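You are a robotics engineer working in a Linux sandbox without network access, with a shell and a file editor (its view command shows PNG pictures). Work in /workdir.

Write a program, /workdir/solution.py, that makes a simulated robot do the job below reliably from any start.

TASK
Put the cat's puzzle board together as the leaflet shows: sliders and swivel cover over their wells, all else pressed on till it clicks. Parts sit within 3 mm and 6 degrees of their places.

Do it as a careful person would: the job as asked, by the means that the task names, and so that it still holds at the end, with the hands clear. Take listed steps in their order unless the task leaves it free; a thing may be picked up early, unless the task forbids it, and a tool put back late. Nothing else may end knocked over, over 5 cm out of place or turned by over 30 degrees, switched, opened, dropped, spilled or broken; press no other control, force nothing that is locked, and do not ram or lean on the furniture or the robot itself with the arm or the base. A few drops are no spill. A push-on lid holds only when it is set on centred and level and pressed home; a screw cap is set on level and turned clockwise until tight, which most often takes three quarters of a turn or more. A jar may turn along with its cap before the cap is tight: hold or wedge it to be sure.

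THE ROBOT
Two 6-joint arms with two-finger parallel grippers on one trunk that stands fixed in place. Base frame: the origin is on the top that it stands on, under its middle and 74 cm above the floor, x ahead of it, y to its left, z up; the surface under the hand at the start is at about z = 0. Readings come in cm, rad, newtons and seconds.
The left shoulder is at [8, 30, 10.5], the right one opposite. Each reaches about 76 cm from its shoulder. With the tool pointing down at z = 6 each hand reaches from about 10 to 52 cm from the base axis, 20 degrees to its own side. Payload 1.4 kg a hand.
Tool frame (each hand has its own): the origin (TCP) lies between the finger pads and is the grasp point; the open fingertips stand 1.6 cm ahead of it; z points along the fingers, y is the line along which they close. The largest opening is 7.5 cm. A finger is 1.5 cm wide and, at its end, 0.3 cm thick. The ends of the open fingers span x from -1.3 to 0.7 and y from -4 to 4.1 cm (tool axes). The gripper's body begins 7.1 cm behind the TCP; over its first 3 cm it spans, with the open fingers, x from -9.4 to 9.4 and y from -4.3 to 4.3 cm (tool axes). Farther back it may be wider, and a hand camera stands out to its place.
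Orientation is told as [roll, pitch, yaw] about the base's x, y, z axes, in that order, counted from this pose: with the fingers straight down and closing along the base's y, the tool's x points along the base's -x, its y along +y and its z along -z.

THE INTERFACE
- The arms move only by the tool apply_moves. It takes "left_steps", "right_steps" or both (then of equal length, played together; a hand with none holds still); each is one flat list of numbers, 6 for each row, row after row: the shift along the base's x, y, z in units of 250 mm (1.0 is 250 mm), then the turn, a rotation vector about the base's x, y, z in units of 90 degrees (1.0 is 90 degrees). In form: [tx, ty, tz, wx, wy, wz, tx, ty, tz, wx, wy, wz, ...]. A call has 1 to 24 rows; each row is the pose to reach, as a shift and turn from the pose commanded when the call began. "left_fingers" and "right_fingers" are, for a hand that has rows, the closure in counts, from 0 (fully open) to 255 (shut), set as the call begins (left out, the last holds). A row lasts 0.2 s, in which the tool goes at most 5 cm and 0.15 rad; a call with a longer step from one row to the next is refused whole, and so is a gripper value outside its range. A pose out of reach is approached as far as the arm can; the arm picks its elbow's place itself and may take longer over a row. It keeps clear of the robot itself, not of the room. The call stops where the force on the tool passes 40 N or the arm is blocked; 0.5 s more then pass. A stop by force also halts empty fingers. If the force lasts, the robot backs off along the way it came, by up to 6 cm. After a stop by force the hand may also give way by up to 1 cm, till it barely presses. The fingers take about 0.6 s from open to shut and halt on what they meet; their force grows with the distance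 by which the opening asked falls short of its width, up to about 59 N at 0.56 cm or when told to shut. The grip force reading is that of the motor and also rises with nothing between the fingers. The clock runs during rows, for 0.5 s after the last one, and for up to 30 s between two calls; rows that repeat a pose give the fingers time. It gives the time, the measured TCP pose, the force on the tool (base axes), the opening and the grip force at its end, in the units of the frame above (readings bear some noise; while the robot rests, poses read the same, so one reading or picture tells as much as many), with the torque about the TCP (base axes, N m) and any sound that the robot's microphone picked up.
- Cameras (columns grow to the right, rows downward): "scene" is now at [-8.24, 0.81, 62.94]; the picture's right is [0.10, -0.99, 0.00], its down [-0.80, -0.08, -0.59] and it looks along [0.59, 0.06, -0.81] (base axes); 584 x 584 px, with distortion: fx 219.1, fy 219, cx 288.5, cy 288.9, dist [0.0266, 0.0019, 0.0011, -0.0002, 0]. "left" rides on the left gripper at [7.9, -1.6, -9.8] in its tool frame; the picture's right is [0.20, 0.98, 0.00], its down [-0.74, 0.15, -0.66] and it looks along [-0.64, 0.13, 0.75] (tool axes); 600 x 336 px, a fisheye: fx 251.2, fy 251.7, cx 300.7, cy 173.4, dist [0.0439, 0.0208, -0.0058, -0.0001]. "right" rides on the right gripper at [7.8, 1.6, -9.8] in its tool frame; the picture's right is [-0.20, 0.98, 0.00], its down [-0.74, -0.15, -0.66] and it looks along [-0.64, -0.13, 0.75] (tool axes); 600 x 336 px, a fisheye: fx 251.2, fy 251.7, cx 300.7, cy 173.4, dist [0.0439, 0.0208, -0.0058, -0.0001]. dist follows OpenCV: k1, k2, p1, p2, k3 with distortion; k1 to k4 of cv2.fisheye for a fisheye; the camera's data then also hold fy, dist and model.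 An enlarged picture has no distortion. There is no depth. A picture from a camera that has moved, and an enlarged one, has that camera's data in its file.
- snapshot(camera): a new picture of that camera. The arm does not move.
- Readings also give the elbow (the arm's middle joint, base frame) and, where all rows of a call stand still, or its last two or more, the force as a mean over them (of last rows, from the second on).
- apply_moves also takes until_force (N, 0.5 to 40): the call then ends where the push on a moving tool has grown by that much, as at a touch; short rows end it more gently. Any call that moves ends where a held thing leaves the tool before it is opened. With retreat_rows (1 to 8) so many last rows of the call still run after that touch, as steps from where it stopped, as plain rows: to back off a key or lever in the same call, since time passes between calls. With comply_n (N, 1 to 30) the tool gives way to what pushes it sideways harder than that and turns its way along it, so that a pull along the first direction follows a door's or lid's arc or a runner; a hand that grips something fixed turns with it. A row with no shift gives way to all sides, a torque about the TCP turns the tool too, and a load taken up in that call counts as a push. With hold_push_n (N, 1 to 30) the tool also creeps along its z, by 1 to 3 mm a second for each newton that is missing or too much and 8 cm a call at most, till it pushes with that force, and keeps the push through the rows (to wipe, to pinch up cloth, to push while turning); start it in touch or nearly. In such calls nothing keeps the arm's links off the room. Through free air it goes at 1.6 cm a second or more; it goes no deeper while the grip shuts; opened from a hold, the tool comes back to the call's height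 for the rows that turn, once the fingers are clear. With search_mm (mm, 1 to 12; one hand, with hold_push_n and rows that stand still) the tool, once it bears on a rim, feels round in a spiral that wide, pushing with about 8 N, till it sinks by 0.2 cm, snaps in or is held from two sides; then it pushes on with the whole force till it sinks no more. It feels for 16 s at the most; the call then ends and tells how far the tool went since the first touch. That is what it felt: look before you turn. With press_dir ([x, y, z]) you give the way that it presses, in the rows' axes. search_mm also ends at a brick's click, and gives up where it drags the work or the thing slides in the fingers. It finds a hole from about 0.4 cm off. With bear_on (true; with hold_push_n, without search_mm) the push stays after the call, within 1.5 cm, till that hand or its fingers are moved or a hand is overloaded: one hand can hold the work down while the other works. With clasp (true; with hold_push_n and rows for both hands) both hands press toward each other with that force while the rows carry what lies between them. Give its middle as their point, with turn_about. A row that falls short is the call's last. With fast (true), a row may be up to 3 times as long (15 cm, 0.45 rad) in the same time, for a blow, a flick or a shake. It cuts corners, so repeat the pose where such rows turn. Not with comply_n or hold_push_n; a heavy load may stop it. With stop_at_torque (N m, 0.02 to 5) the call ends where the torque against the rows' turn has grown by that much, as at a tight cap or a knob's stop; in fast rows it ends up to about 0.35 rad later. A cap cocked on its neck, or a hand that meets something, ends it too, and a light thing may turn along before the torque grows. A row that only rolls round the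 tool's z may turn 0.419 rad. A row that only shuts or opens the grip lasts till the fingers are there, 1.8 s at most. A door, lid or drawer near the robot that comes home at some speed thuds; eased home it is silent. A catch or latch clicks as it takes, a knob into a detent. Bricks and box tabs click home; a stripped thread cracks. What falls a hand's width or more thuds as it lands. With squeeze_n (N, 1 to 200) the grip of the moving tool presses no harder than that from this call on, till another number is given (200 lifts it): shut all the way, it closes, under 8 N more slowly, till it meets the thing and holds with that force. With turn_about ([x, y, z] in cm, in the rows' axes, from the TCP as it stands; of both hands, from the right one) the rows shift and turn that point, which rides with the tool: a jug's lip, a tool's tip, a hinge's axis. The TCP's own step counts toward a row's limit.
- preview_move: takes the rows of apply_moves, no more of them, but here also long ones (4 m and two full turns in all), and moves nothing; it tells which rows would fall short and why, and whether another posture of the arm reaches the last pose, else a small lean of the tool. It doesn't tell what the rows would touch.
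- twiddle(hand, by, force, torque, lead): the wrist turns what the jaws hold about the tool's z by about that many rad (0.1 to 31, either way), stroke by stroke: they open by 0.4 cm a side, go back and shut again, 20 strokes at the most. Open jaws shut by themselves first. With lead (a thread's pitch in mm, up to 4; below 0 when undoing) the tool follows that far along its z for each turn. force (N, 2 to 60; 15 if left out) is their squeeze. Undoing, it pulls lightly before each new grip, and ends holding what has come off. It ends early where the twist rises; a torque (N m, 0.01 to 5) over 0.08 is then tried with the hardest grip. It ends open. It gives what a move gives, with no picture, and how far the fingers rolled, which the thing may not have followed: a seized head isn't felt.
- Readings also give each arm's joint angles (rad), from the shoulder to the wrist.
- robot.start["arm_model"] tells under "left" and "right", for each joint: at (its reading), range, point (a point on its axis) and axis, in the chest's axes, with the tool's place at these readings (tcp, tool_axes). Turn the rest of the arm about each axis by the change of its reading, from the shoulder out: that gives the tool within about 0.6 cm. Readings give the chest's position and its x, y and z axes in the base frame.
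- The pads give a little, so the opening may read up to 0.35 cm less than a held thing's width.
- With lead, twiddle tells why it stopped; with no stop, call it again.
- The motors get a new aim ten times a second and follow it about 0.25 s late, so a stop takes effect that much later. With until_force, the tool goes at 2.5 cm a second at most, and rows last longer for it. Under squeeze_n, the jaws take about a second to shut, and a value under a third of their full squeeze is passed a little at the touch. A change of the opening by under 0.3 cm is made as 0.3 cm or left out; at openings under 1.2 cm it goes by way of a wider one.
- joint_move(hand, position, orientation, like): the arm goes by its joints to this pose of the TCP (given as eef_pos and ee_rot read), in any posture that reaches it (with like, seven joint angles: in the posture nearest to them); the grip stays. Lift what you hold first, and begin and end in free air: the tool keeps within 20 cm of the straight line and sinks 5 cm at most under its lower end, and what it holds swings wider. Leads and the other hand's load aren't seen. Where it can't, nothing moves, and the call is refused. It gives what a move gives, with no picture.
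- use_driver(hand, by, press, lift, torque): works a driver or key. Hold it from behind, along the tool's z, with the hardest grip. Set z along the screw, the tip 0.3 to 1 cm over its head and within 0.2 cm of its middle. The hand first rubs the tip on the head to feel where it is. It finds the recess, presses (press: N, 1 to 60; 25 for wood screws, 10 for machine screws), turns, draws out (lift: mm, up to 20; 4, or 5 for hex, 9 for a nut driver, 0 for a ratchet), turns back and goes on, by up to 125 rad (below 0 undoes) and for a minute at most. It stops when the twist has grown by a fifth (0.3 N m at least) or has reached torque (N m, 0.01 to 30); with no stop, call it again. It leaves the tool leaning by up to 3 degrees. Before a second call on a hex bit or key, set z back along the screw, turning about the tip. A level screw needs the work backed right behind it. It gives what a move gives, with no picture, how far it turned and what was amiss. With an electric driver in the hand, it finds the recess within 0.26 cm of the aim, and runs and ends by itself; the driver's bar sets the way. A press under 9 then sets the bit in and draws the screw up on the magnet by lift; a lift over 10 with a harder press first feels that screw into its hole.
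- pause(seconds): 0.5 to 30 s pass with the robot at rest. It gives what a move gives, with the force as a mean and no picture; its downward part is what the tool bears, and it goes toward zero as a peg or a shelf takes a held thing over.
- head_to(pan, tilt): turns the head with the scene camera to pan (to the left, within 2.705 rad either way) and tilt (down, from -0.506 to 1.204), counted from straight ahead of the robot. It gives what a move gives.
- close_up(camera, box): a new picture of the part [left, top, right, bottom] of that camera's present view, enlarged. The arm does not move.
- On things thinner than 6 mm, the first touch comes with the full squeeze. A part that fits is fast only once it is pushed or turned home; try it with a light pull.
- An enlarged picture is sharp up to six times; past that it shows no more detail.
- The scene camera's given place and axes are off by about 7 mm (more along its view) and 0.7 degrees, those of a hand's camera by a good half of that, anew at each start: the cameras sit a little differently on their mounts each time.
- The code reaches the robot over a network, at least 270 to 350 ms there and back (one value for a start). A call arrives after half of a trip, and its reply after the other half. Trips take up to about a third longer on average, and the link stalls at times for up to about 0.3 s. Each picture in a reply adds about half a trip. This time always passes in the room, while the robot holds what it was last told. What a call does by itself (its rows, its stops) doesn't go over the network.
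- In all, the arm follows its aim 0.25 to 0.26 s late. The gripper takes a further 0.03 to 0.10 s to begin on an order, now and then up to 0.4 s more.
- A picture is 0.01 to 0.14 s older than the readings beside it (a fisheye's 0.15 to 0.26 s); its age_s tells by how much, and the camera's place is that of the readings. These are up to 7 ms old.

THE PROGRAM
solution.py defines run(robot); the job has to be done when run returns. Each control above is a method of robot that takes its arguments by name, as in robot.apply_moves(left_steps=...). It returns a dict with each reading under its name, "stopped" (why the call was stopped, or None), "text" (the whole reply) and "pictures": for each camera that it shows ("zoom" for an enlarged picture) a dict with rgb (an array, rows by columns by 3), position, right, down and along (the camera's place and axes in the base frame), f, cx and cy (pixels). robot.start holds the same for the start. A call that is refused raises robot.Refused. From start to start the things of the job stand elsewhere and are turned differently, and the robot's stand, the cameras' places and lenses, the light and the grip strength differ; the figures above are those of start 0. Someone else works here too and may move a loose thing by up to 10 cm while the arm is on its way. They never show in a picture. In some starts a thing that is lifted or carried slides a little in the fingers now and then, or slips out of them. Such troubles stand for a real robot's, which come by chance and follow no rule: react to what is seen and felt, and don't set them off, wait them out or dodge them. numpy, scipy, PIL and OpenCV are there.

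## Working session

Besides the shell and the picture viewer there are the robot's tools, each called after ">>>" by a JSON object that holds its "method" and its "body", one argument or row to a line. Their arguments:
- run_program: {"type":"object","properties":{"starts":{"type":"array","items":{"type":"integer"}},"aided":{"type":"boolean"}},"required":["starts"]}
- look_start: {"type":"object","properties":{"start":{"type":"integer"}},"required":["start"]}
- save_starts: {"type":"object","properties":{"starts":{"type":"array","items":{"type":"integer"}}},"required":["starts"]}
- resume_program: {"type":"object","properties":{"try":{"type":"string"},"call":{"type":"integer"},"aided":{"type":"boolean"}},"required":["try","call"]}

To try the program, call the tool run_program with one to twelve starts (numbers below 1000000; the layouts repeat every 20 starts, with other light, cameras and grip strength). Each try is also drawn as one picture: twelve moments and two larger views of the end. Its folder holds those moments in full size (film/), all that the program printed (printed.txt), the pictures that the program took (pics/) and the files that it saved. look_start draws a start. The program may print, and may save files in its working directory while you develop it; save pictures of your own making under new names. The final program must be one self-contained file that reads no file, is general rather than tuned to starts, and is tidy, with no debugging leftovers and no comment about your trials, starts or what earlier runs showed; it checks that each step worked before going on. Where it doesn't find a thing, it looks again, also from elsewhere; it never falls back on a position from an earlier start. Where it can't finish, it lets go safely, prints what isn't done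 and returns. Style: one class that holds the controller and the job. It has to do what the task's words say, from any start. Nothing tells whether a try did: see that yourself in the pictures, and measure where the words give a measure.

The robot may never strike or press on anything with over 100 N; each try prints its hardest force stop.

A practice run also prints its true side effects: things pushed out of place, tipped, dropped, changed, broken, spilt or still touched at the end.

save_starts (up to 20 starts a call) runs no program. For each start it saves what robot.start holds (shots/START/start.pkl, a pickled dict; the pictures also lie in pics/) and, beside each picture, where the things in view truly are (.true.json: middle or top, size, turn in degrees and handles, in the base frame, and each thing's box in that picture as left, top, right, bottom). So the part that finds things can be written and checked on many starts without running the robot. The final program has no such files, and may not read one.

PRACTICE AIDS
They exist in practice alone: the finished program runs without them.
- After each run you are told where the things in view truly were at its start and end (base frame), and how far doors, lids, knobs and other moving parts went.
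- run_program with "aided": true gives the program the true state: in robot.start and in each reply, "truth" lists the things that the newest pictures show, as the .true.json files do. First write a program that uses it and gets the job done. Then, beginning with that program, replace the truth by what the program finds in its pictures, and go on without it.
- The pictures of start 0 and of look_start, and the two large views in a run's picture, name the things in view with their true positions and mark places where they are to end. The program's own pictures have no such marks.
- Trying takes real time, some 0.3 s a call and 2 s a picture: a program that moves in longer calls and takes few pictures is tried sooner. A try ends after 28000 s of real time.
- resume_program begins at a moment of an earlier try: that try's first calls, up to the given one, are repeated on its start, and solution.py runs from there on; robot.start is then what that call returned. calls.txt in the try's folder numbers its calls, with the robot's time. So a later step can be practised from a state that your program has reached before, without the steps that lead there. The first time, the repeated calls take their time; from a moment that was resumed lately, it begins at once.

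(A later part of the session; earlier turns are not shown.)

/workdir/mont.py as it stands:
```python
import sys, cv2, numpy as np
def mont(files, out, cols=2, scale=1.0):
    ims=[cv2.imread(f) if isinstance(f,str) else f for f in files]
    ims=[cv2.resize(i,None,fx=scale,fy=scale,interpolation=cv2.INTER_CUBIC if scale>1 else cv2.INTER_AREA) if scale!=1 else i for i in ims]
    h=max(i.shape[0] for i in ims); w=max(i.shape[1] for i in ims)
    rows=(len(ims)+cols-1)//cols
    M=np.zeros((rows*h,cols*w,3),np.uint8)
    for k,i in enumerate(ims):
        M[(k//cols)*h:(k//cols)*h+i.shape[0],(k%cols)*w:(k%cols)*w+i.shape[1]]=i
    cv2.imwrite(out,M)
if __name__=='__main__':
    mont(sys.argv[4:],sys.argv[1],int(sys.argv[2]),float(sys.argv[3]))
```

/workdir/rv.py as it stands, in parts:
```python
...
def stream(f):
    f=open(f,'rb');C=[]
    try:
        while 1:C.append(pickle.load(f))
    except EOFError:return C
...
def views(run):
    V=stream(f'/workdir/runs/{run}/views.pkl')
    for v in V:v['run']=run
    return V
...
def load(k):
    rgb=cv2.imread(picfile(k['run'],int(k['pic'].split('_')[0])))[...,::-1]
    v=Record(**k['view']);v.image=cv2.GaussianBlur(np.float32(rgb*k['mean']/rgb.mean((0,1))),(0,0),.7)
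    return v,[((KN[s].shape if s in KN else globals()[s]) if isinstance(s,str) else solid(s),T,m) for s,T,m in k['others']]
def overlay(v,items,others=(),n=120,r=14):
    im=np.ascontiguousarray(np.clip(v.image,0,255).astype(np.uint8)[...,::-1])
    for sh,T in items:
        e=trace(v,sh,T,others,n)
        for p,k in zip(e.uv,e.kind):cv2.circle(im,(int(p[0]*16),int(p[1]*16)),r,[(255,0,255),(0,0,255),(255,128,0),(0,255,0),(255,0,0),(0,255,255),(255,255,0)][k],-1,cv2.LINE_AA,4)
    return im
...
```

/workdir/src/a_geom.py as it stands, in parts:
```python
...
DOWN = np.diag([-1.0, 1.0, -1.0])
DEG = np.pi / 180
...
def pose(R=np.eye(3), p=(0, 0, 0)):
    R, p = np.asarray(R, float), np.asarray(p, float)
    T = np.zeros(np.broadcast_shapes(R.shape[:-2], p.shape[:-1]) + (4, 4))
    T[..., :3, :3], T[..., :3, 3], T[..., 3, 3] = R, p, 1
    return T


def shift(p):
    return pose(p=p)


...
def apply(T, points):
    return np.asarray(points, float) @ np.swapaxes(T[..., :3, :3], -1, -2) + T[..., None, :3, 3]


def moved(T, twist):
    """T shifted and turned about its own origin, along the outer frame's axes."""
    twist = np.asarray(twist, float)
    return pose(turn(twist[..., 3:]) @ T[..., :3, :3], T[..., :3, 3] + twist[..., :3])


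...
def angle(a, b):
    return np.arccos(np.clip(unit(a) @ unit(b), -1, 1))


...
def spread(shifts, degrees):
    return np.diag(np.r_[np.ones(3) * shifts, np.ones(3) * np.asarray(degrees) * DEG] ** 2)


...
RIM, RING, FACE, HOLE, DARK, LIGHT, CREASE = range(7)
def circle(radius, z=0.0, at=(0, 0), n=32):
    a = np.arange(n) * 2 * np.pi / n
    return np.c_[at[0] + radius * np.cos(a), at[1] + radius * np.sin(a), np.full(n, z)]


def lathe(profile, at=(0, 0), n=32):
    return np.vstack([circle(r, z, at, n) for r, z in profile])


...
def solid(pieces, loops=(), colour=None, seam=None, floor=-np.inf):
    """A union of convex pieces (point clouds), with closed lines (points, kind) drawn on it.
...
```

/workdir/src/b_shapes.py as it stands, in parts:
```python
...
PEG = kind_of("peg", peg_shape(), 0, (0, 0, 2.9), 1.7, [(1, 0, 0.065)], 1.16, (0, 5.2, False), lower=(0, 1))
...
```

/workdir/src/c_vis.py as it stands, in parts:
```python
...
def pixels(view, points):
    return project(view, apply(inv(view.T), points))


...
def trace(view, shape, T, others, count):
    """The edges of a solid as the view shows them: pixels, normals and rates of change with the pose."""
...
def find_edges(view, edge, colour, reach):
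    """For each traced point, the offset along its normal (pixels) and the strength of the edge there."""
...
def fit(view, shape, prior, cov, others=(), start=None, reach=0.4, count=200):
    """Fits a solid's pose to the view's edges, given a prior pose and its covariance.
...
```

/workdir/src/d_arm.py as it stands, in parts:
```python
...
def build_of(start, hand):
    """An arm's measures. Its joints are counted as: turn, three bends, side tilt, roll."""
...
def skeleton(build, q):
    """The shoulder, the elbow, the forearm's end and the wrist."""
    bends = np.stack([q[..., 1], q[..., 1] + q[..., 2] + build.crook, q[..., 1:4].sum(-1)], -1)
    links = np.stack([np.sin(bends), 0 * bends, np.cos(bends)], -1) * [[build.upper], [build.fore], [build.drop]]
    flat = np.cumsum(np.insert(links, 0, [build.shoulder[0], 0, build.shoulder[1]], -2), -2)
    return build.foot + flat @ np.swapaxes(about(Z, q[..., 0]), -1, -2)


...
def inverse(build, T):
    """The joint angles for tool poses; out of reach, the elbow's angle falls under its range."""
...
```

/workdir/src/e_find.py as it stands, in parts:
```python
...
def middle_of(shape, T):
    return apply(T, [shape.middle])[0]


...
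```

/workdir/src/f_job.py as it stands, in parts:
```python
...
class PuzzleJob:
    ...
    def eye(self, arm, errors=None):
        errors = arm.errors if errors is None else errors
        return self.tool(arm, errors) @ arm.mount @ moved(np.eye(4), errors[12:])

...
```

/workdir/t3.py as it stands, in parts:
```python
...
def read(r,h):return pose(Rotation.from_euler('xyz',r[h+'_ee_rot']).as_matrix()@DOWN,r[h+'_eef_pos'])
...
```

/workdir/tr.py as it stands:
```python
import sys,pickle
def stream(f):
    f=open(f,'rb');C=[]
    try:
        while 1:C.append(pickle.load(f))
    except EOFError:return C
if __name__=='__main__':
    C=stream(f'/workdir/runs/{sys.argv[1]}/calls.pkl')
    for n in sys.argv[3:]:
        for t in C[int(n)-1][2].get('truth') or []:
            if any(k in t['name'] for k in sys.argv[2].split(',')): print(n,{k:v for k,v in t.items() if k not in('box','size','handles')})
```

```bash
cd /workdir; for s in 0 3 16 19; do echo == $s; grep "DONE\|SETBACK\|snap" runs/014_start$s/log.txt | sed 's/   said: heard://; s/SETBACK the/!/; s/SETBACK some/!/' | cut -c1-34 | tr '\n' ' '; echo; done; n=$(grep "DONE orange" runs/014_start3/log.txt | sed 's/\[\([0-9]*\).*/\1/'); ./lg 014_start3 $n $((n+62)) | grep -v "^ [^p]\|locate left white" | cut -c1-135 | head -60
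```

```text
== 0
[52|115]  snap [53|118] DONE teal pot [88|175]  snap [89|178] DONE yellow pot [113|222]  snap [118|226] DONE orange pot [129|256] ! fingers didn't close o [214|451] !thing is in the way of  [256|532] !thing is in the way of  [284|600] ! fingers didn't close o [301|638] ! peg can't be set down  
== 3
[53|107]  snap [54|110] DONE teal pot [140|256] ! yellow pot doesn't get [191|364]  snap [192|367] DONE yellow pot [232|452]  snap [233|454] DONE orange pot [303|555] !thing is in the way of  [371|660] !thing is in the way of  [439|769] !thing is in the way of  [481|848] !thing is in the way of  
== 16
[72|151]  snap [73|153] DONE teal pot [113|224]  snap [114|226] DONE yellow pot [138|270]  snap [143|276] DONE orange pot [247|420] ! peg doesn't go into it [350|651]  snap | stopped in row 9 [356|655] DONE peg [365|678] ! fingers are held up ab [378|713] ! peg isn't where it was [488|862] ! peg doesn't go into it [586|982] ! peg doesn't go into it 
== 19
[51|108]  snap [52|110] DONE teal pot [76|153]  snap [81|158] DONE yellow pot [120|227]  snap [121|229] DONE orange pot [164|323] ! peg slipped out [288|524] ! peg doesn't go into it [353|625] !thing is in the way of  [412|750] !thing is in the way of  [459|833] ! peg slipped out 
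[233|454] DONE orange pot
 peg [27.9 21.8 1.9] tilt 93 m0.90 sh1.00 sc0.76 ld0.31 [0.85, 0.96, 0.84] err [-0.6 -0.2 0.2] true tilt 94
 peg [27.9 21.9 2.1] tilt 93 m0.79 sh1.00 sc0.78 ld0.32 [0.96, 0.87, 0.97] err [-0.7 -0.1 0.4] true tilt 94
[239|472] sag -0.45 [27.86 21.85 2.11] err [-0.7 -0.1 0.4] true tilt 94
[239|472] plan peg direct 4.6 best 4.6 0 pick 2.3 (0.3 0.1) lean 53 None
[242|483] locate left purple match 0.98 share 1.00 surprise [-2.1 -4.6 -0.7] mm [0.1 0.1 0.7] deg
[243|486] at grasp [-0.4 -0.2 14.8] mm [0.2 -0.1 -0.1] deg None [0.5, 0.5, 1.0]
[244|488] at grasp [1.1 -0.9 1.1] mm [-0.3 -0.2 0.1] deg None [-0.3, -0.6, 1.5]
[245|489] gripped peg 1.84
[247|491] locate left purple match 0.94 share 0.77 surprise [3.6 -2.7 -3. ] mm [1.5 0.2 -2. ] deg
[251|501] hold m0.77 [0. -0.2 0.1] mm [-0.2 0.2 -0.2] deg
[251|501] locate left purple match 0.88 share 0.75 surprise [-0.1 0.1 2.2] mm [-0.5 -1.1 0.3] deg
[251|501] off [0.7 -0.5 38.7] mm [-0.6 -1.3 -0. ] deg in base [-9. 0.41 6.47]
[254|504] hold m0.81 [-0.1 0. -0.2] mm [-0.2 -0.1 -0.2] deg
[254|504] off [-1. -1.3 23.1] mm [-0.1 -0.1 -0. ] deg in base [-8.88 0.3 4.91]
[257|507] hold m0.84 [-0. 0. -0.1] mm [-0.1 -0. -0.1] deg
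[257|507] off [-1. 0.5 19.9] mm [0.4 -0.2 -0. ] deg in base [-9.02 0.29 4.59]
[258|511] said: stopped in row 9 (left hand): touch
[258|511] lowered [-1.2 1.1 15.4] mm [2.1 -2.1 -1. ] deg [-2.5, 1.2, 3.4]
[260|511] hold m0.85 [-0.1 0.2 -0.2] mm [-0.3 -0.3 -0.3] deg
[260|511] off [-1.3 0.1 15. ] mm [1.7 -2.1 -0. ] deg in base [-8.94 0.17 4.09]
[263|514] hold m0.86 [0.1 0.1 -0.1] mm [-0.1 0.1 -0.1] deg
[263|514] off [-0.7 0.5 15.5] mm [-1.4 2.1 0. ] deg in base [-9.13 0.42 4.15]
[266|516] hold m0.88 [0.1 0.1 -0. ] mm [-0.1 0.1 -0.1] deg
[266|516] off [2.7 1.1 28.6] mm [0.6 -1.2 -0. ] deg in base [-9.09 0.61 5.46]
[269|519] hold m0.62 [0.6 -0.1 0.4] mm [-0.2 -1.1 -0.1] deg
[269|519] locate left purple match 0.96 share 0.73 surprise [-1.3 -0.9 0.4] mm [-2.6 3.2 -0. ] deg
[269|519] off [-1. 0.3 22. ] mm [-1.9 2.3 0. ] deg in base [-9.12 0.4 4.8 ]
[270|523] said: stopped in row 9 (left hand): touch
[270|523] lowered [-0.4 1.3 18.7] mm [0.8 -0.4 -0.5] deg [-1.7, 1.9, 0.3]
[272|523] hold m0.93 [-0.1 0. -0.1] mm [-0.1 -0.1 -0. ] deg
[272|523] off [-1.5 -0.3 18.6] mm [0.8 -0.4 -0. ] deg in base [-8.94 0.24 4.46]
[275|526] hold m0.93 [-0. -0. -0.] mm [-0. 0. 0.] deg
[275|526] off [-1.1 0.2 19.5] mm [-1.7 2.2 0. ] deg in base [-9.1 0.38 4.55]
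[278|528] hold m0.98 [0. -0. 0.] mm [0. 0. 0.] deg
[278|528] off [3.2 -1.2 29.7] mm [0.1 -1.3 -0. ] deg in base [-8.88 0.65 5.57]
[281|531] hold m0.94 [-0. -0.1 -0.1] mm [0. -0.1 0.1] deg
[281|531] off [2.2 0.2 23.7] mm [1. -1.5 -0. ] deg in base [-8.99 0.55 4.97]
[282|535] said: stopped in row 7 (left hand): touch
[282|535] lowered [2.8 1.5 24.5] mm [1.1 -1.5 -0.5] deg [-1.1, 4.3, 1.1]
[284|535] hold m0.97 [-0.1 0.1 -0.3] mm [-0.1 -0.7 -0.1] deg
[284|535] off [3. 1.6 24.2] mm [0.7 -0.8 -0. ] deg in base [-9.14 0.65 5.01]
[287|537] hold m0.95 [-0. 0. -0.] mm [0. -0.1 -0. ] deg
[287|537] off [1.2 -0.1 25.7] mm [-0.2 0.1 0. ] deg in base [-9.01 0.54 5.17]
[290|540] hold m0.91 [-0. -0. 0.] mm [0. 0. -0.] deg
[290|540] off [0.1 2. 23.6] mm [0.1 0.2 0. ] deg in base [-9.2 0.41 4.96]
[293|543] hold m0.94 [-0. 0. -0.1] mm [0. -0.1 -0. ] deg
[293|543] off [-0.4 1.1 22.6] mm [0.6 -0.7 -0. ] deg in base [-9.09 0.33 4.86]
[294|546] said: stopped in row 7 (left hand): touch
[294|546] lowered [-0.2 1.2 23. ] mm [0.6 -1. -0.4] deg [-2.0, 3.8, 2.4]
```

```bash
cd /workdir && python3 rv.py 3 0.6 014_start3:242,247,254,257,259,260 && python3 tr.py 014_start3 peg,base 251 254 257 260 | grep -v "tilt': 9" | cut -c1-140
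```

```text
251 {'name': 'cat puzzle base', 'centre': [36.8, -6.8, 2.0], 'yaw': -92.0, 'tilt': 0, 'foot_top_z': [0.0, 4.0]}
251 {'name': 'purple peg', 'centre': [37.7, 2.1, 7.2], 'yaw': -166.0, 'tilt': 0, 'foot_top_z': [4.6, 9.8]}
254 {'name': 'cat puzzle base', 'centre': [36.8, -6.8, 2.0], 'yaw': -92.0, 'tilt': 0, 'foot_top_z': [0.0, 4.0]}
254 {'name': 'purple peg', 'centre': [37.6, 2.0, 5.6], 'yaw': -166.0, 'tilt': 1, 'foot_top_z': [3.0, 8.3]}
257 {'name': 'cat puzzle base', 'centre': [36.8, -6.8, 2.0], 'yaw': -92.0, 'tilt': 0, 'foot_top_z': [0.0, 4.0]}
257 {'name': 'purple peg', 'centre': [37.6, 2.1, 5.3], 'yaw': -167.0, 'tilt': 1, 'foot_top_z': [2.7, 8.0]}
260 {'name': 'cat puzzle base', 'centre': [36.8, -6.8, 2.0], 'yaw': -92.0, 'tilt': 0, 'foot_top_z': [0.0, 4.0]}
260 {'name': 'purple peg', 'centre': [37.5, 2.1, 4.8], 'yaw': -168.0, 'tilt': 2, 'foot_top_z': [2.1, 7.5]}
```

View /workdir/v/a.png

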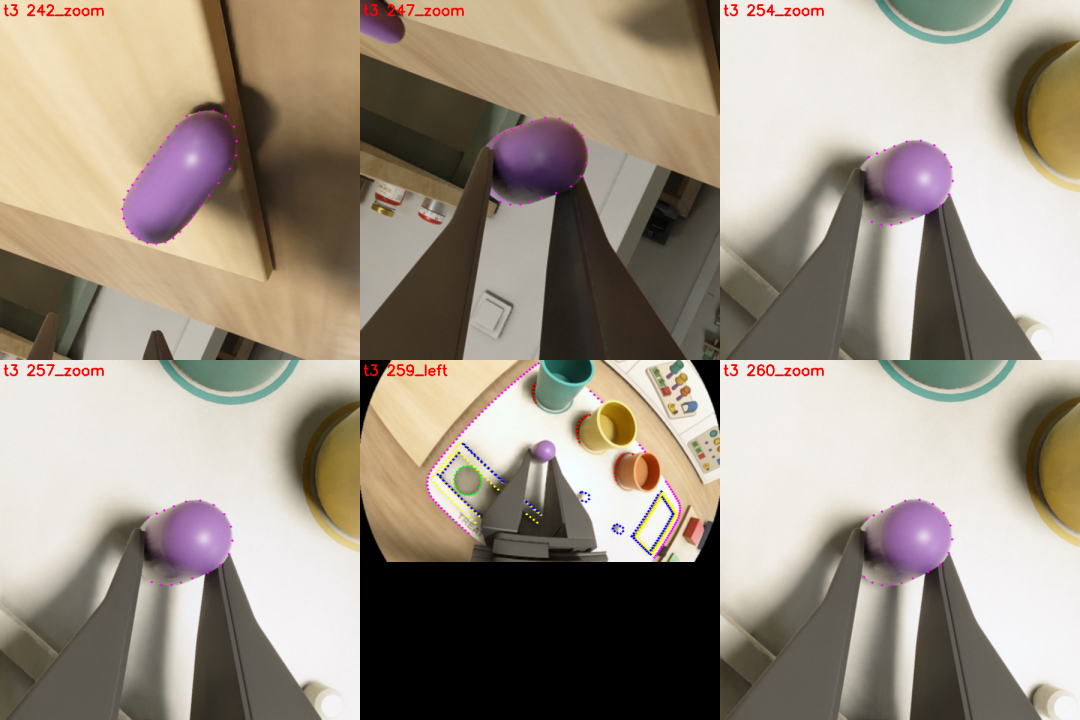

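```bash
cd /workdir && cat > pg1.py <<'E'
exec(open('rv.py').read().split("if __name__")[0])
L=[]
for s in (0,3,16,19):
    for k in views(f'014_start{s}'):
        if k['more'][0]=='purple' and not k['more'][6]:
            T=k['items'][0][2];v=Record(**k['view']);a=angle(T[:3,2],T[:3,3]-v.T[:3,3])/DEG
            L.append((abs(a-90),k))
L.sort(key=lambda x:x[0]);print([(round(a),k['run'][9:],k['n']) for a,k in L])
ims=[]
for a,k in L[:3]:
    v,o=load(k);T=k['items'][0][2];im=overlay(v,[(PEG.shape,T)],o,200,14);c=pixels(v,middle_of(PEG.shape,T)[None])[0].astype(int)
    ims.append(cv2.resize(np.pad(im,((200,200),(200,200),(0,0)))[c[1]:c[1]+400,c[0]:c[0]+400],None,fx=1,fy=1))
mont(ims,'v/a.png',3,1.)
E
python3 pg1.py
```

```text
[(11, '16', 363), (16, '19', 372), (19, '16', 378), (21, '19', 128), (22, '16', 266), (23, '0', 142), (30, '16', 150), (32, '0', 172), (51, '19', 307), (52, '19', 209), (61, '16', 391), (61, '16', 409), (63, '16', 316), (64, '0', 296), (64, '16', 508), (65, '16', 168), (65, '0', 280), (65, '0', 125), (65, '19', 189), (66, '16', 334), (66, '19', 390), (67, '0', 234), (67, '16', 293), (68, '3', 322), (68, '0', 192), (68, '3', 390), (68, '3', 242), (69, '19', 431), (69, '19', 147), (78, '3', 459)]
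```

View /workdir/v/a.png

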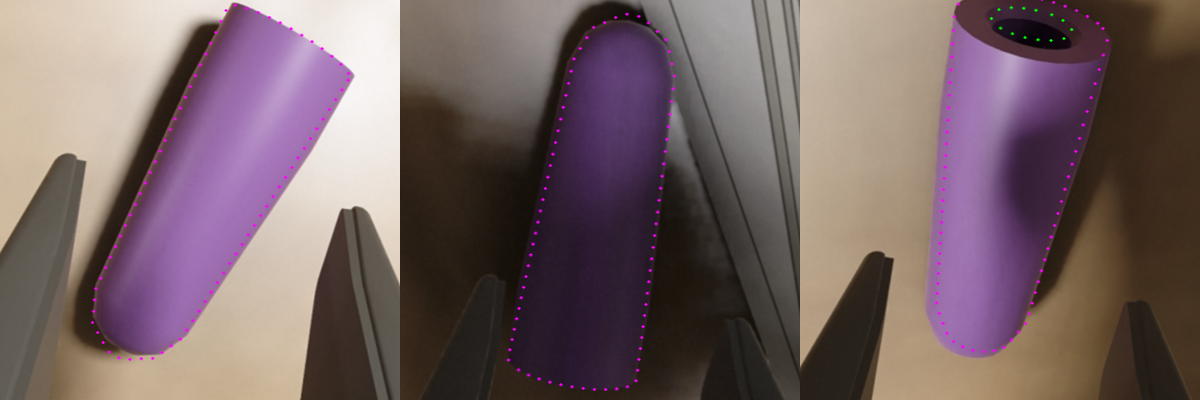

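```bash
cd /workdir && cat > pg2.py <<'E'
exec(open('pg1.py').read().split("print(")[0])
D=[(load(k),k['items'][0][2]) for a,k in L[:8] if k['run'][-2:]!='19' or k['n']!=372]
def shp(p):
    r0,r1,h,rh=p;t=np.array([0,20,40,60,78])*DEG
    return solid([lathe([(r0,0)]+[(r1*np.cos(a),5.2-h+h*np.sin(a)) for a in t]+[(.01,5.2)])],[(circle(rh),HOLE)],'purple')
p=np.array([1.05,.85,.85,.54]);Ts=[T for _,T in D]
for it in range(5):
    sh=shp(p);A=[];b=[]
    for i,((v,o),T0) in enumerate(D):
        f=fit(v,sh,T0,spread(.6,6),o,Ts[i],.4,260);Ts[i]=f.T
        e=trace(v,sh,f.T,o,260);off,st=find_edges(v,e,'purple',np.full(len(e.P),4.))
        w=(st>.3)/(1+(off/1.)**2)
        Jp=np.einsum('ni,nij->nj',e.normal,e.rate);cols=[]
        for d in np.eye(4)*.01:
            V=shp(p+d).points;a,c,bk=e.source;P=V[a]*bk+V[c]*(1-bk)
            cols.append(np.sum((pixels(v,apply(f.T,P))-e.uv)*e.normal,1)/.01)
        Js=np.array(cols).T*w[:,None];Jp=Jp*w[:,None];Q=np.eye(len(w))-Jp@np.linalg.pinv(Jp,1e-4)
        A.append(Q@Js);b.append(Q@(off*w))
        if it==4:print('m%.2f'%f.match,'rms %.2f'%np.sqrt(np.mean((off*w)**2)),middle_of(sh,f.T),round(angle(f.T[:3,2],Z)/DEG,1))
    p=p+np.linalg.lstsq(np.vstack(A),np.concatenate(b),rcond=None)[0];print(p.round(3).tolist())
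E
OMP_NUM_THREADS=1 python3 pg2.py
```

```text
[1.054, 0.838, 0.854, 0.554]
[1.055, 0.829, 0.863, 0.564]
[1.058, 0.82, 0.866, 0.571]
[1.06, 0.812, 0.86, 0.569]
m0.97 rms 0.37 [12.44 16.61  1.27] 93.6
m0.88 rms 0.35 [42.09 46.11  1.62] 95.2
m0.88 rms 0.35 [43.1  36.89  2.09] 94.7
m0.87 rms 0.37 [31.76 34.56  2.17] 94.8
m0.81 rms 0.34 [33.46 38.45  2.14] 94.5
m0.99 rms 0.38 [25.6  36.65  1.16] 91.8
m0.87 rms 0.30 [ 16.26 -16.84   1.22] 91.6
[1.063, 0.805, 0.866, 0.569]
```

```bash
cd /workdir && cat > pg3.py <<'E'
exec(open('rv.py').read().split("if __name__")[0])
def truth(run):
    return {i+1:c[2].get('truth') or [] for i,c in enumerate(stream(f'runs/{run}/calls.pkl'))}
def peg(p):
    r0,r1,h,rh=p;t=np.array([0,20,40,60,78])*DEG
    return solid([lathe([(r0,0)]+[(r1*np.cos(a),5.2-h+h*np.sin(a)) for a in t]+[(.01,5.2)])],[(circle(rh),HOLE)],'purple')
def pot(p,colour,height):
    return solid([lathe([(p[0]-.08, 0), (p[0], 0.08), (p[1], height)], n=48)],[(circle(p[1], height, n=48), LIGHT), (circle(p[2], height, n=48), HOLE), (circle(p[3]), HOLE)], colour)
what=sys.argv[1];D=[];H={'teal':6,'yellow':4.7,'orange':3.4}
for s in (0,3,16,19):
    run=f'014_start{s}';TR=truth(run);last=-99
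    for k in views(run):
        if not k['items'] or k['more'][0]=='scan':continue
        c=k['items'][0][0];T=k['items'][0][2]
        if (c!='purple' if what=='peg' else c not in H):continue
        near=k['more'][0] in('hold','measure');side=k['more'][0]==c and not k['more'][6]
        if not(near or side) or k['n']-last<(12 if near else 1):continue
        h=5.2 if what=='peg' else H[c];m=apply(T,[[0,0,h/2]])[0]
        ts=[t for t in TR[k['n']] if c in t['name'] and ('peg' in t['name'] or 'pot' in t['name'])]
        if not ts:continue
        t=min(ts,key=lambda t:np.linalg.norm(m-t['centre']))
        if np.linalg.norm(m-t['centre'])>2.5:continue
        last=k['n'];v,o=load(k);e=v.T[:3,3];m2=e+(m-e)*(t['centre'][2]-e[2])/(m[2]-e[2])
        onbase=any(abs(b['centre'][0]-t['centre'][0])<12 and abs(b['centre'][1]-t['centre'][1])<17 for b in TR[k['n']] if 'base' in b['name'])
        D.append(Record(v=v,o=o,T=shift(m2-m)@T,z=t['centre'][2],tilt=t['tilt'],sd=.06 if near and onbase else .3,c=c,h=h,id=(s,k['n'])))
print(len(D))
p=np.array([1.05,.83,.86,.56] if what=='peg' else [2.2,2.4,2.15,.87])
for it in range(4):
    A=[];b=[];ms=[];SH={}
    for d in D:
        shp=(lambda p:peg(p)) if what=='peg' else (lambda p:pot(p,d.c,d.h))
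        if d.c not in SH:SH[d.c]=[shp(p+x) for x in np.r_[np.zeros((1,4)),np.eye(4)*.01]]
        sh=SH[d.c][0];v=d.v
        f=fit(v,sh,d.T,spread([.4,.4,.1],2),d.o,None,.3,260);ms.append(f.match)
        if f.match<.6:continue
        d.T=f.T;e=trace(v,sh,f.T,d.o,260);off,st=find_edges(v,e,d.c,np.full(len(e.P),4.))
        w=(st>.3)/(1+off**2)/1.5*(e.kind<=HOLE)
        Jp=np.einsum('ni,nij->nj',e.normal,e.rate);a,c,bk=e.source
        Js=np.array([np.sum((pixels(v,apply(f.T,x.points[a]*bk+x.points[c]*(1-bk)))-e.uv)*e.normal,1)/.01 for x in SH[d.c][1:]]).T
        g=lambda T:np.array([(apply(T,[[0,0,d.h/2]])[0,2]-d.z)/d.sd,(angle(T[:3,2],Z)/DEG-d.tilt)/(1 if d.tilt>10 else 1e3)])
        Jg=np.array([(g(moved(f.T,x))-g(f.T))/1e-3 for x in np.eye(6)*1e-3]).T
        Jp=np.vstack([Jp*w[:,None],Jg,np.c_[np.zeros((3,3)),np.eye(3)*20]]);Js=np.vstack([Js*w[:,None],np.zeros((5,4))]);r=np.r_[off*w,-g(f.T),0,0,0]
        Q=np.eye(len(r))-Jp@np.linalg.pinv(Jp,1e-6);A.append(Q@Js);b.append(Q@r);d.dz=g(f.T)[0]*d.sd
    p=p+np.linalg.lstsq(np.vstack(A+[np.eye(4)]),np.concatenate(b+[np.zeros(4)]),rcond=None)[0];print(p.round(3).tolist(),np.mean(ms).round(2),np.percentile(ms,10).round(2))
for sd in(.06,.3):print(sd,np.array([d.dz for d in D if hasattr(d,'dz') and d.sd==sd]).round(1))
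E
(OMP_NUM_THREADS=1 python3 pg3.py peg > v/p1.txt 2>&1 & OMP_NUM_THREADS=1 python3 pg3.py pot > v/p2.txt 2>&1; wait); cat v/p1.txt v/p2.txt
```

```text
81
[1.055, 0.828, 0.848, 0.603] 0.86 0.7
[1.058, 0.827, 0.85, 0.628] 0.88 0.77
[1.061, 0.826, 0.853, 0.635] 0.89 0.81
[1.063, 0.826, 0.856, 0.638] 0.89 0.81
0.06 [ 0.2 -0.   0.1  0.   0.1  0.1 -0.1 -0.   0.1  0.  -0.   0.  -0.1 -0.1 -0.  -0.  -0.1 -0.2 -0.2 -0.  -0.1 -0.  -0.   0.1  0.1  0.2  0.1  0.   0.1  0.   0.  -0.  -0.
  0.  -0.   0.   0.1  0.1  0.1  0.2  0.2  0.1  0.   0.1  0.1 -0.   0. ]
0.3 [ 0.1  0.   0.1  0.   0.1  0.  -0.   0.3  0.  -0.1 -0.   0.2  0.2 -0.3  0.2 -0.1  0.1  0.2  0.4  0.   0.1  0.3  0.1  0.2  0.2  0.1  0.2  0.3  0.2]
33
[2.206, 2.406, 2.15, 0.883] 0.92 0.8
[2.207, 2.407, 2.151, 0.897] 0.92 0.8
[2.208, 2.408, 2.152, 0.914] 0.92 0.8
[2.209, 2.408, 2.152, 0.918] 0.92 0.8
0.06 [ 0.   0.1  0.   0.   0.1 -0.  -0.  -0.1 -0.  -0.  -0.1  0.1  0.1  0.   0.   0.1  0.1  0.1  0.3  0. ]
0.3 [ 0.1 -0.2 -0.  -0.  -0.2 -0.   0.2 -0.1 -0.2 -0.1  0.  -0.1 -0. ]
```

```bash
cd /workdir && F='grep -v "^ [^p]\|locate left white\|locate right white\| hold m\|approach\|askew"'; (./lg 014_start3 88 141 | eval $F | cut -c1-125 | awk 'NR<=22'; echo ...;  ./lg 014_start3 160 192 | eval $F | cut -c1-125| tail -9; echo; ./lg 014_start0 121 130 | eval $F | cut -c1-125;./lg 014_start0 276 302 | eval $F | cut -c1-125; grep "limit" runs/014_start0/log.txt runs/014_start19/log.txt | cut -c1-140)
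```

```text
[90|177] press [-0.1 -0.7 -0.1] mm [-0.2 -0.4 0. ] deg [3.3, -2.4, 10.4]
[91|179] press [-0. -0.4 -1.3] mm [-0.4 -0.7 0. ] deg [0.8, -1.2, 14.0]
[92|181] press [1.2 -0.8 -2.7] mm [-0.8 -1.2 0.1] deg [-0.3, -0.3, 18.8]
[93|183] press [0.7 -1.5 -3.4] mm [-1. -1.5 -0. ] deg [-1.2, 2.1, 22.6]
[94|185] press [0.1 -0.4 -6.6] mm [-0.7 -1.3 -0. ] deg [-4.0, 4.8, 25.0]
[95|187] press [-0.1 -0. -11.1] mm [-0.7 -1.3 -0. ] deg [-3.1, 3.4, 28.5]
[98|189] measure yellow pot m0.98 [0.1 1. 1.3] mm [0. 0.1 0. ] deg
[104|199] press [-1. 0.6 -1.4] mm [-0.8 -0.8 -0. ] deg [-0.5, -0.8, 14.1]
[105|201] press [-1.6 1.5 -11.2] mm [-0.9 -1. -0. ] deg [-4.2, 3.5, 29.4]
[108|203] measure yellow pot m0.97 [-0. 0.8 1.4] mm [0. 0.1 -0. ] deg
[115|219] press [0.5 1.9 0.8] mm [0.1 -0.8 -0.1] deg [-0.6, -4.5, 9.6]
[116|221] press [0. 5.3 -10.4] mm [1.8 -3.4 -0.1] deg [-12.1, -4.4, 28.2]
[119|223] measure yellow pot m0.77 [0.6 -0.3 1.2] mm [0.1 0.1 0.4] deg
[126|238] press [-0.5 -0. -0.3] mm [-0.3 -0.4 -0.1] deg [1.7, -1.5, 10.6]
[127|240] press [-0.9 1.7 -12.2] mm [-0.9 -1.2 0. ] deg [-5.8, 3.8, 34.5]
[130|242] measure yellow pot m0.97 [0.2 0.8 1.3] mm [0. 0. -0.3] deg
[136|252] press [-0.8 0.2 -0.2] mm [-0.3 -0.6 0.2] deg [2.1, -2.4, 10.0]
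[137|254] press [-1.8 1. -12.3] mm [-0.9 -1.4 0.1] deg [-4.4, 3.8, 35.5]
[140|256] measure yellow pot m0.96 [-0. 0.9 1.4] mm [0. 0.1 -0.4] deg
[140|256] SETBACK the yellow pot doesn't get to its end
...
[171|333] press [0.1 -4. -9.9] mm [-1. -1.9 0.5] deg [-8.1, 1.4, 28.4]
[174|335] measure yellow pot m0.91 [0.1 -0.2 1.1] mm [-0. -0. -0.8] deg
[180|345] press [2.3 -0.9 -0.9] mm [0. -1.3 -0.1] deg [-1.3, 3.1, 15.6]
[181|347] press [0.2 -3.4 -10.1] mm [-0.5 -2.2 0.1] deg [-7.5, 4.0, 30.2]
[184|349] measure yellow pot m0.92 [0.2 -0.4 1.2] mm [-0. -0. -1.6] deg
[190|363] press [-0.6 -0.4 -0.4] mm [0.3 -0.2 -0.1] deg [2.4, 2.7, 10.8]
[191|364] said: heard: snap
[191|364] press [-2.9 -2.3 -13.1] mm [0.6 -0.8 -0.1] deg [-6.5, -4.0, 35.8]
[192|367] DONE yellow pot

 peg [41.9 39.4 2.4] tilt 88 m0.57 sh1.00 sc0.78 ld0.25 [0.81, 0.97, 0.99] err [-0.5 0.1 0.6] true tilt 94 
 peg [32.4 46.7 1.7] tilt 91 m0.76 sh0.53 sc0.67 ld0.67 [0.79, 0.95] err [-0.3 0.4 -0.1] true tilt 94 
 peg [33.7 38.9 2. ] tilt 95 m0.95 sh0.37 sc0.57 ld0.57 [1.1, 0.84, 0.62] err [-0.1 0.5 0.3] true tilt 94
 peg [41.8 39.6 2.4] tilt 91 m0.98 sh1.00 sc0.78 ld0.33 [0.92, 0.84, 0.99] err [-0.6 0.3 0.6] true tilt 94 
 peg [33.6 38.6 2. ] tilt 91 m0.86 sh0.43 sc0.66 ld0.24 [1.13, 0.8, 0.77] err [-0.3 0.3 0.3] true tilt 94
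[123|240] sag -0.65 [41.77 39.64 2.37] err [-0.6 0.3 0.6] true tilt 94
[123|240] plan peg direct 4.1 best 4.1 0 pick 2.3 (0.0 0.0) lean 57 None
[125|249] locate left purple match 0.83 share 1.00 surprise [-4.4 -0.2 -0.8] mm [-0.9 -1.9 -0.2] deg
[126|252] at grasp [0.7 -0.4 15.4] mm [-0.1 -0.3 0. ] deg None [0.0, 0.5, 1.1]
[127|254] at grasp [0.4 -3. 1.5] mm [-1. -0.4 -0.6] deg None [0.0, -0.2, -2.7]
[128|255] gripped peg 0.0
[129|256] SETBACK the fingers didn't close on the peg
 peg [40.6 31.8 2.2] tilt 95 m0.67 sh1.00 sc0.76 ld0.20 [0.8, 0.91, 0.93] err [-0.1 0.3 0.4] true tilt 94 
 peg [31.8 33.6 1.6] tilt 94 m0.70 sh0.63 sc0.73 ld0.06 [0.94] err [-0.1 0.3 -0.2] true tilt 94
 peg [40.4 31.8 2.5] tilt 90 m0.94 sh1.00 sc0.78 ld0.27 [0.96, 0.86, 0.98] err [-0.4 0.3 0.7] true tilt 94 
 peg [31.8 33.6 1.7] tilt 94 m0.78 sh0.51 sc0.68 ld0.68 [0.93, 0.95] err [-0.1 0.2 -0.1] true tilt 94
[278|584] sag -0.75 [40.36 31.84 2.52] err [-0.4 0.3 0.7] true tilt 94
[278|584] plan peg direct 3.9 best 3.9 0 pick 2.1 (0.0 0.0) lean 56 None
[280|592] locate left purple match 0.93 share 1.00 surprise [-4.4 3.6 -1.4] mm [-0. -2.2 -0.6] deg
[281|595] at grasp [0.6 0.9 15.9] mm [0. 0.2 0.1] deg None [0.3, -0.9, 2.0]
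[282|597] at grasp [-1.5 -1.3 1. ] mm [-0.8 0.1 -0.1] deg None [-1.2, -0.1, 5.6]
[283|598] gripped peg 0.0
[284|600] SETBACK the fingers didn't close on the peg
[288|606] base match 0.97 [0. -0. 0.] mm [0. -0. 0.] deg
 peg [31.8 33.6 1.7] tilt 94 m0.72 sh1.00 sc0.78 ld0.30 [0.87, 0.91] err [-0.3 0.3 -0.1] true tilt 94
 peg [32. 45.6 1.9] tilt 97 m0.67 sh1.00 sc0.79 ld0.33 [0.94, 0.9, 0.91] err [-0.3 0.2 0.1] true tilt 94 
 peg [31.8 33.6 1.6] tilt 94 m0.85 sh1.00 sc0.78 ld0.28 [0.95, 0.82, 0.94] err [-0.4 0.3 -0.2] true tilt 94
[290|606] scan
 peg [32. 45.6 2.1] tilt 95 m0.57 sh1.00 sc0.73 ld0.36 [0.76, 0.93, 0.89] err [-0.3 0.2 0.3] true tilt 94
 peg [31.8 45.7 2.1] tilt 92 m0.51 sh1.00 sc0.72 ld0.72 [0.65, 0.92, 0.94] err [-0.5 0.3 0.3] true tilt 94
[294|622] sag -0.5 [31.83 45.67 2.12] err [-0.5 0.3 0.3] true tilt 94
[294|622] plan peg direct 7.9 best 5.1 0 pick 1.5 (0.3 0.0) lean 45 (array([17., 41., 0.]), (1.0))
[296|630] locate left purple match 0.69 share 1.00 surprise [3.2 -2.8 1.7] mm [2. -1.2 -1. ] deg
[297|633] at grasp [-0.8 -0.2 15.1] mm [-0.2 0.1 0.2] deg None [-0.1, 0.2, 0.0]
[298|634] at grasp [0. -0.2 0.2] mm [0.1 0.1 0.2] deg None [-1.3, 0.1, 1.5]
[299|636] gripped peg 1.74
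[301|638] locate left purple match 0.86 share 0.67 surprise [-1.3 -4.2 -1.5] mm [0.3 0.1 0.9] deg
[301|638] SETBACK the peg can't be set down as it is held
runs/014_start0/log.txt:[214|451]    said: stopped in row 3 (left hand): the force on the tool passed its limit at 46 N (the readings are fr
runs/014_start0/log.txt:[253|529]    said: the left forearm leant on something, up to 10 N | stopped in row 6 (left hand): the force on the 
runs/014_start19/log.txt:[409|747]    said: stopped in row 5 (left hand): the force on the tool passed its limit at 48 N (the readings are f
```

```bash
cd /workdir && F='grep -v "^ \|locate left white\|locate right white\| hold m\|approach\|askew"'; (./lg 014_start0 232 256 | eval $F | cut -c1-125 | tail -13; echo; ./lg 014_start19 126 164 | eval $F | cut -c1-125;echo; ./lg 014_start16 340 366 | eval $F | cut -c1-125)
```

```text
[239|506] locate left purple match 0.94 share 0.70 surprise [-3.8 -0.9 -1.3] mm [-0.5 -0.1 -0.5] deg
[243|516] off [1.4 0.9 38.3] mm [0.5 -0.5 -0. ] deg in base [-9.07 0.51 6.43]
[246|520] off [-0.4 -0.1 21.5] mm [0.2 -0.2 -0. ] deg in base [-8.98 0.35 4.75]
[249|522] locate left purple match 0.97 share 0.65 surprise [0.8 1.9 1.2] mm [4.6 -1.4 0.5] deg
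[249|522] off [0.4 1.2 18.7] mm [3.9 -0.8 -0. ] deg in base [-8.94 0.4 4.47]
[250|526] lowered [-0.7 -6. 12.7] mm [-4.4 1. 1.1] deg [-1.4, 6.4, 12.0]
[252|526] locate left purple match 0.68 share 0.58 surprise [-1.4 -2.1 0.4] mm [8.8 1.4 0.9] deg
[252|526] locate left purple match 1.00 share 0.57 surprise [0.3 9.5 3. ] mm [23.8 -0.7 0.6] deg
[252|526] off [0.6 2.4 18.1] mm [19. 0.2 0. ] deg in base [-8.4 0.47 4.27]
[253|529] said: the left forearm leant on something, up to 10 N | stopped in row 6 (left hand): the force on the tool passed 
[255|529] off [9.2 3.9 43.9] mm [0.2 2.9 -0. ] deg in base [-9.36 1.44 6.99]
[256|532] said: the left forearm leant on something, up to 22 N | stopped in row 4 (left hand): touch
[256|532] SETBACK something is in the way of the peg

[126|242] sag -0.38 [43.28 36.97 2.05] err [0.2 0.1 0.2] true tilt 94
[126|242] plan peg direct inf best 9.8 0 pick 0.9 (0.8 0.0) lean 15 (array([23., 36., 1.]), (-0.1))
[128|251] locate left purple match 0.52 share 1.00 surprise [-2.5 -0.8 1.6] mm [-2. -1.1 -0.4] deg
[129|254] at grasp [0.4 -0.2 15.2] mm [-0.1 -0.1 0.1] deg None [-1.7, 0.1, 1.0]
[130|256] at grasp [-0.5 -0.2 0. ] mm [-0.1 0. 0.1] deg None [0.7, -0.6, 1.1]
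[131|257] gripped peg 1.92
[133|259] locate left purple match 0.72 share 0.70 surprise [1. -1.3 2.2] mm [-2.5 2. 1.1] deg
[137|268] said: stopped in row 6 (left hand): touch
[137|268] set down [0.5 -0.3 6.3] mm [-0.1 -0.4 0.1] deg stopped in row 6 (left hand): touch[-0.2, 1.8, 0.8]
[145|287] sag -0.32 [20.38 37.05 1.54] err [0. 0. 0.6] true tilt 94
[145|287] plan peg direct 3.4 best 3.4 0 pick 1.6 (0.4 0.0) lean 43 None
[147|291] locate left purple match 0.56 share 1.00 surprise [-3.2 3.2 0.8] mm [1. -1. -0.3] deg
[148|294] at grasp [0.2 -0.2 15.3] mm [0.1 0.1 0.3] deg None [0.9, 0.1, 1.2]
[149|296] at grasp [-0.2 0.3 0.2] mm [0.1 -0.2 -0.3] deg None [-0.8, -0.3, 1.4]
[150|297] gripped peg 1.66
[152|299] locate left purple match 0.98 share 0.65 surprise [-6.2 2.1 -0.6] mm [-3.3 -6.4 -1.2] deg
[157|314] off [1.3 2.6 37.7] mm [0.4 0.1 -0. ] deg in base [-9.24 0.52 6.37]
[160|317] off [-0.5 1.2 22.2] mm [0.3 -0. -0. ] deg in base [-9.1 0.33 4.82]
[163|320] locate left purple match 0.92 share 0.60 surprise [-0.6 3.7 -0.4] mm [8.2 1.1 -0.5] deg
[163|320] off [1. 2.4 20. ] mm [7. 0.9 -0. ] deg in base [-8.92 0.54 4.58]
[164|323] said: stopped in row 8 (left hand): the held thing left the tool; the commanded pose is now the measured one
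[164|323] SETBACK the peg slipped out

[343|642] off [1.2 -1.6 37.3] mm [-0.4 -0.2 -0. ] deg in base [-8.87 0.5 6.33]
[346|645] off [-0.7 0.3 22.3] mm [-0.3 -0.1 0. ] deg in base [-9.06 0.33 4.83]
[349|647] off [-0.2 3.4 18.8] mm [0.8 0.3 -0. ] deg in base [-9.3 0.39 4.48]
[350|651] said: heard: snap | stopped in row 9 (left hand): touch
[350|651] lowered [-0.1 4.1 9.7] mm [0.8 -0.6 -0.3] deg [-1.6, 0.8, 1.7]
[352|651] off [-0.3 3.7 9.5] mm [0.7 -0.5 -0. ] deg in base [-9.34 0.34 3.55]
[356|655] measure peg m0.80 [-2.4 0. 7.8] mm [0.5 2.8 -1. ] deg
[356|655] DONE peg
[361|669] sag -0.28 [12.25 16.54 1.28] err [-0.2 0.1 0.4] true tilt 94
[361|669] plan peg direct 7.9 best 5.3 0 pick 1.6 (0.5 0.0) lean 43 (array([15., -7., 0.]), (1.0))
[363|676] locate left purple match 0.57 share 1.00 surprise [1.3 1.3 1.5] mm [0.4 0.2 -0.4] deg
[364|678] at grasp [-1.4 5.3 44.5] mm [-2.8 10.4 15.3] deg None [1.2, 0.0, 1.0]
[365|678] SETBACK the fingers are held up above the peg
```

```bash
cd /workdir && cat > sk.py <<'E'
exec(open('rv.py').read().split("if __name__")[0])
run,hand=sys.argv[1:3];C=stream(f'runs/{run}/calls.pkl');S=pickle.load(open(f'shots/{run.split("start")[1]}/start.pkl','rb'));b=build_of(S,hand)
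for n in sys.argv[3:]:
    r=C[int(n)-1][2];T=pose(Rotation.from_euler('xyz',r[hand+'_ee_rot']).as_matrix()@DOWN,r[hand+'_eef_pos']);q=inverse(b,T)
    print(n,'q',q,'tcp',T[:3,3].round(1),'z',T[:3,2],'x',T[:3,0],'skel',skeleton(b,q)[1:].round(0).tolist())
print(b.limits.T,b.foot,b.tool,b.drop)
E
python3 sk.py 014_start0 left 246 250 253 256; python3 sk.py 014_start16 left 363 364 | head -2; ./lg 014_start16 362 364 | grep said; grep -a -h "^36[2-4] " runs/014_start16/calls.txt | cut -c1-300
```

```text
362 676.1 s apply_moves
363 676.4 s close_up
364 678.2 s apply_movesTraceback (most recent call last):
  File "/workdir/sk.py", line 4, in <module>
    r=C[int(n)-1][2];T=pose(Rotation.from_euler('xyz',r[hand+'_ee_rot']).as_matrix()@DOWN,r[hand+'_eef_pos']);q=inverse(b,T)
                                                      ~^^^^^^^^^^^^^^^^
KeyError: 'left_ee_rot'
Traceback (most recent call last):
  File "/workdir/sk.py", line 4, in <module>
    r=C[int(n)-1][2];T=pose(Rotation.from_euler('xyz',r[hand+'_ee_rot']).as_matrix()@DOWN,r[hand+'_eef_pos']);q=inverse(b,T)
                                                      ~^^^^^^^^^^^^^^^^
KeyError: 'left_ee_rot'
```

```bash
cd /workdir && python3 sk.py 014_start0 left 244 250 253 256; python3 sk.py 014_start16 left 362 364 | head -2; python3 - <<'E'
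from tr import stream
C=stream('/workdir/runs/014_start16/calls.pkl')
print([l for l in C[363][2]['text'].splitlines() if not l.startswith(('left_','right_','chest','head'))])
E
```

```text
244 q [ 0.13  0.04  2.37  0.89 -0.77  1.21] tcp [27.5 18.1  6.7] z [-0.02 -0.71 -0.71] x [-0.16 -0.7   0.7 ] skel [[9.0, 30.0, 37.0], [30.0, 33.0, 23.0], [28.0, 33.0, 15.0]]
250 q [ 0.16  0.18  2.4   0.83 -0.92  1.15] tcp [27.5 17.7  5.5] z [-0.03 -0.81 -0.59] x [-0.11 -0.58  0.81] skel [[13.0, 31.0, 36.0], [30.0, 34.0, 19.0], [29.0, 34.0, 12.0]]
253 q [ 0.25  0.41  2.34  1.07 -1.2   0.83] tcp [28.3 18.5  8.2] z [ 0.01 -0.96 -0.28] x [-0.04 -0.28  0.96] skel [[18.0, 33.0, 35.0], [33.0, 37.0, 14.0], [28.0, 36.0, 9.0]]
256 q [ 0.26  0.4   2.36  1.04 -1.23  0.84] tcp [28.4 18.6  8.3] z [ 0.04 -0.96 -0.27] x [-0.03 -0.27  0.96] skel [[18.0, 33.0, 35.0], [32.0, 37.0, 14.0], [28.0, 36.0, 9.0]]
[[-3.02 -1.54  0.03 -1.54 -1.54 -2.06]
 [ 2.58  2.06  3.05  1.54  1.54  2.06]] [ 6.01 30.    0.  ] [ 4.39 -0.   16.63] 7.403459868856978
362 q [-2.02 -0.47  2.58  1.24  0.53 -1.04] tcp [13.1 17.6  7.8] z [ 0.53 -0.07 -0.84] x [0.85 0.04 0.53] skel [[10.0, 39.0, 34.0], [-0.0, 17.0, 27.0], [1.0, 19.0, 20.0]]
364 q [-2.06 -0.46  2.62  1.2   0.57 -1.05] tcp [13.1 17.5  7.2] z [ 0.56 -0.09 -0.82] x [ 0.83 -0.01  0.56] skel [[11.0, 39.0, 34.0], [-1.0, 18.0, 26.0], [0.0, 19.0, 18.0]]
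['t: 678.2', "left hand out of reach, approached as far as the arm can: row 3 (row 3: the arm would meet the robot's body; short by 0.7 cm and 0.087 rad)", "left joints allow a turn about the tool's z of: [0.0, -0.873]"]
```

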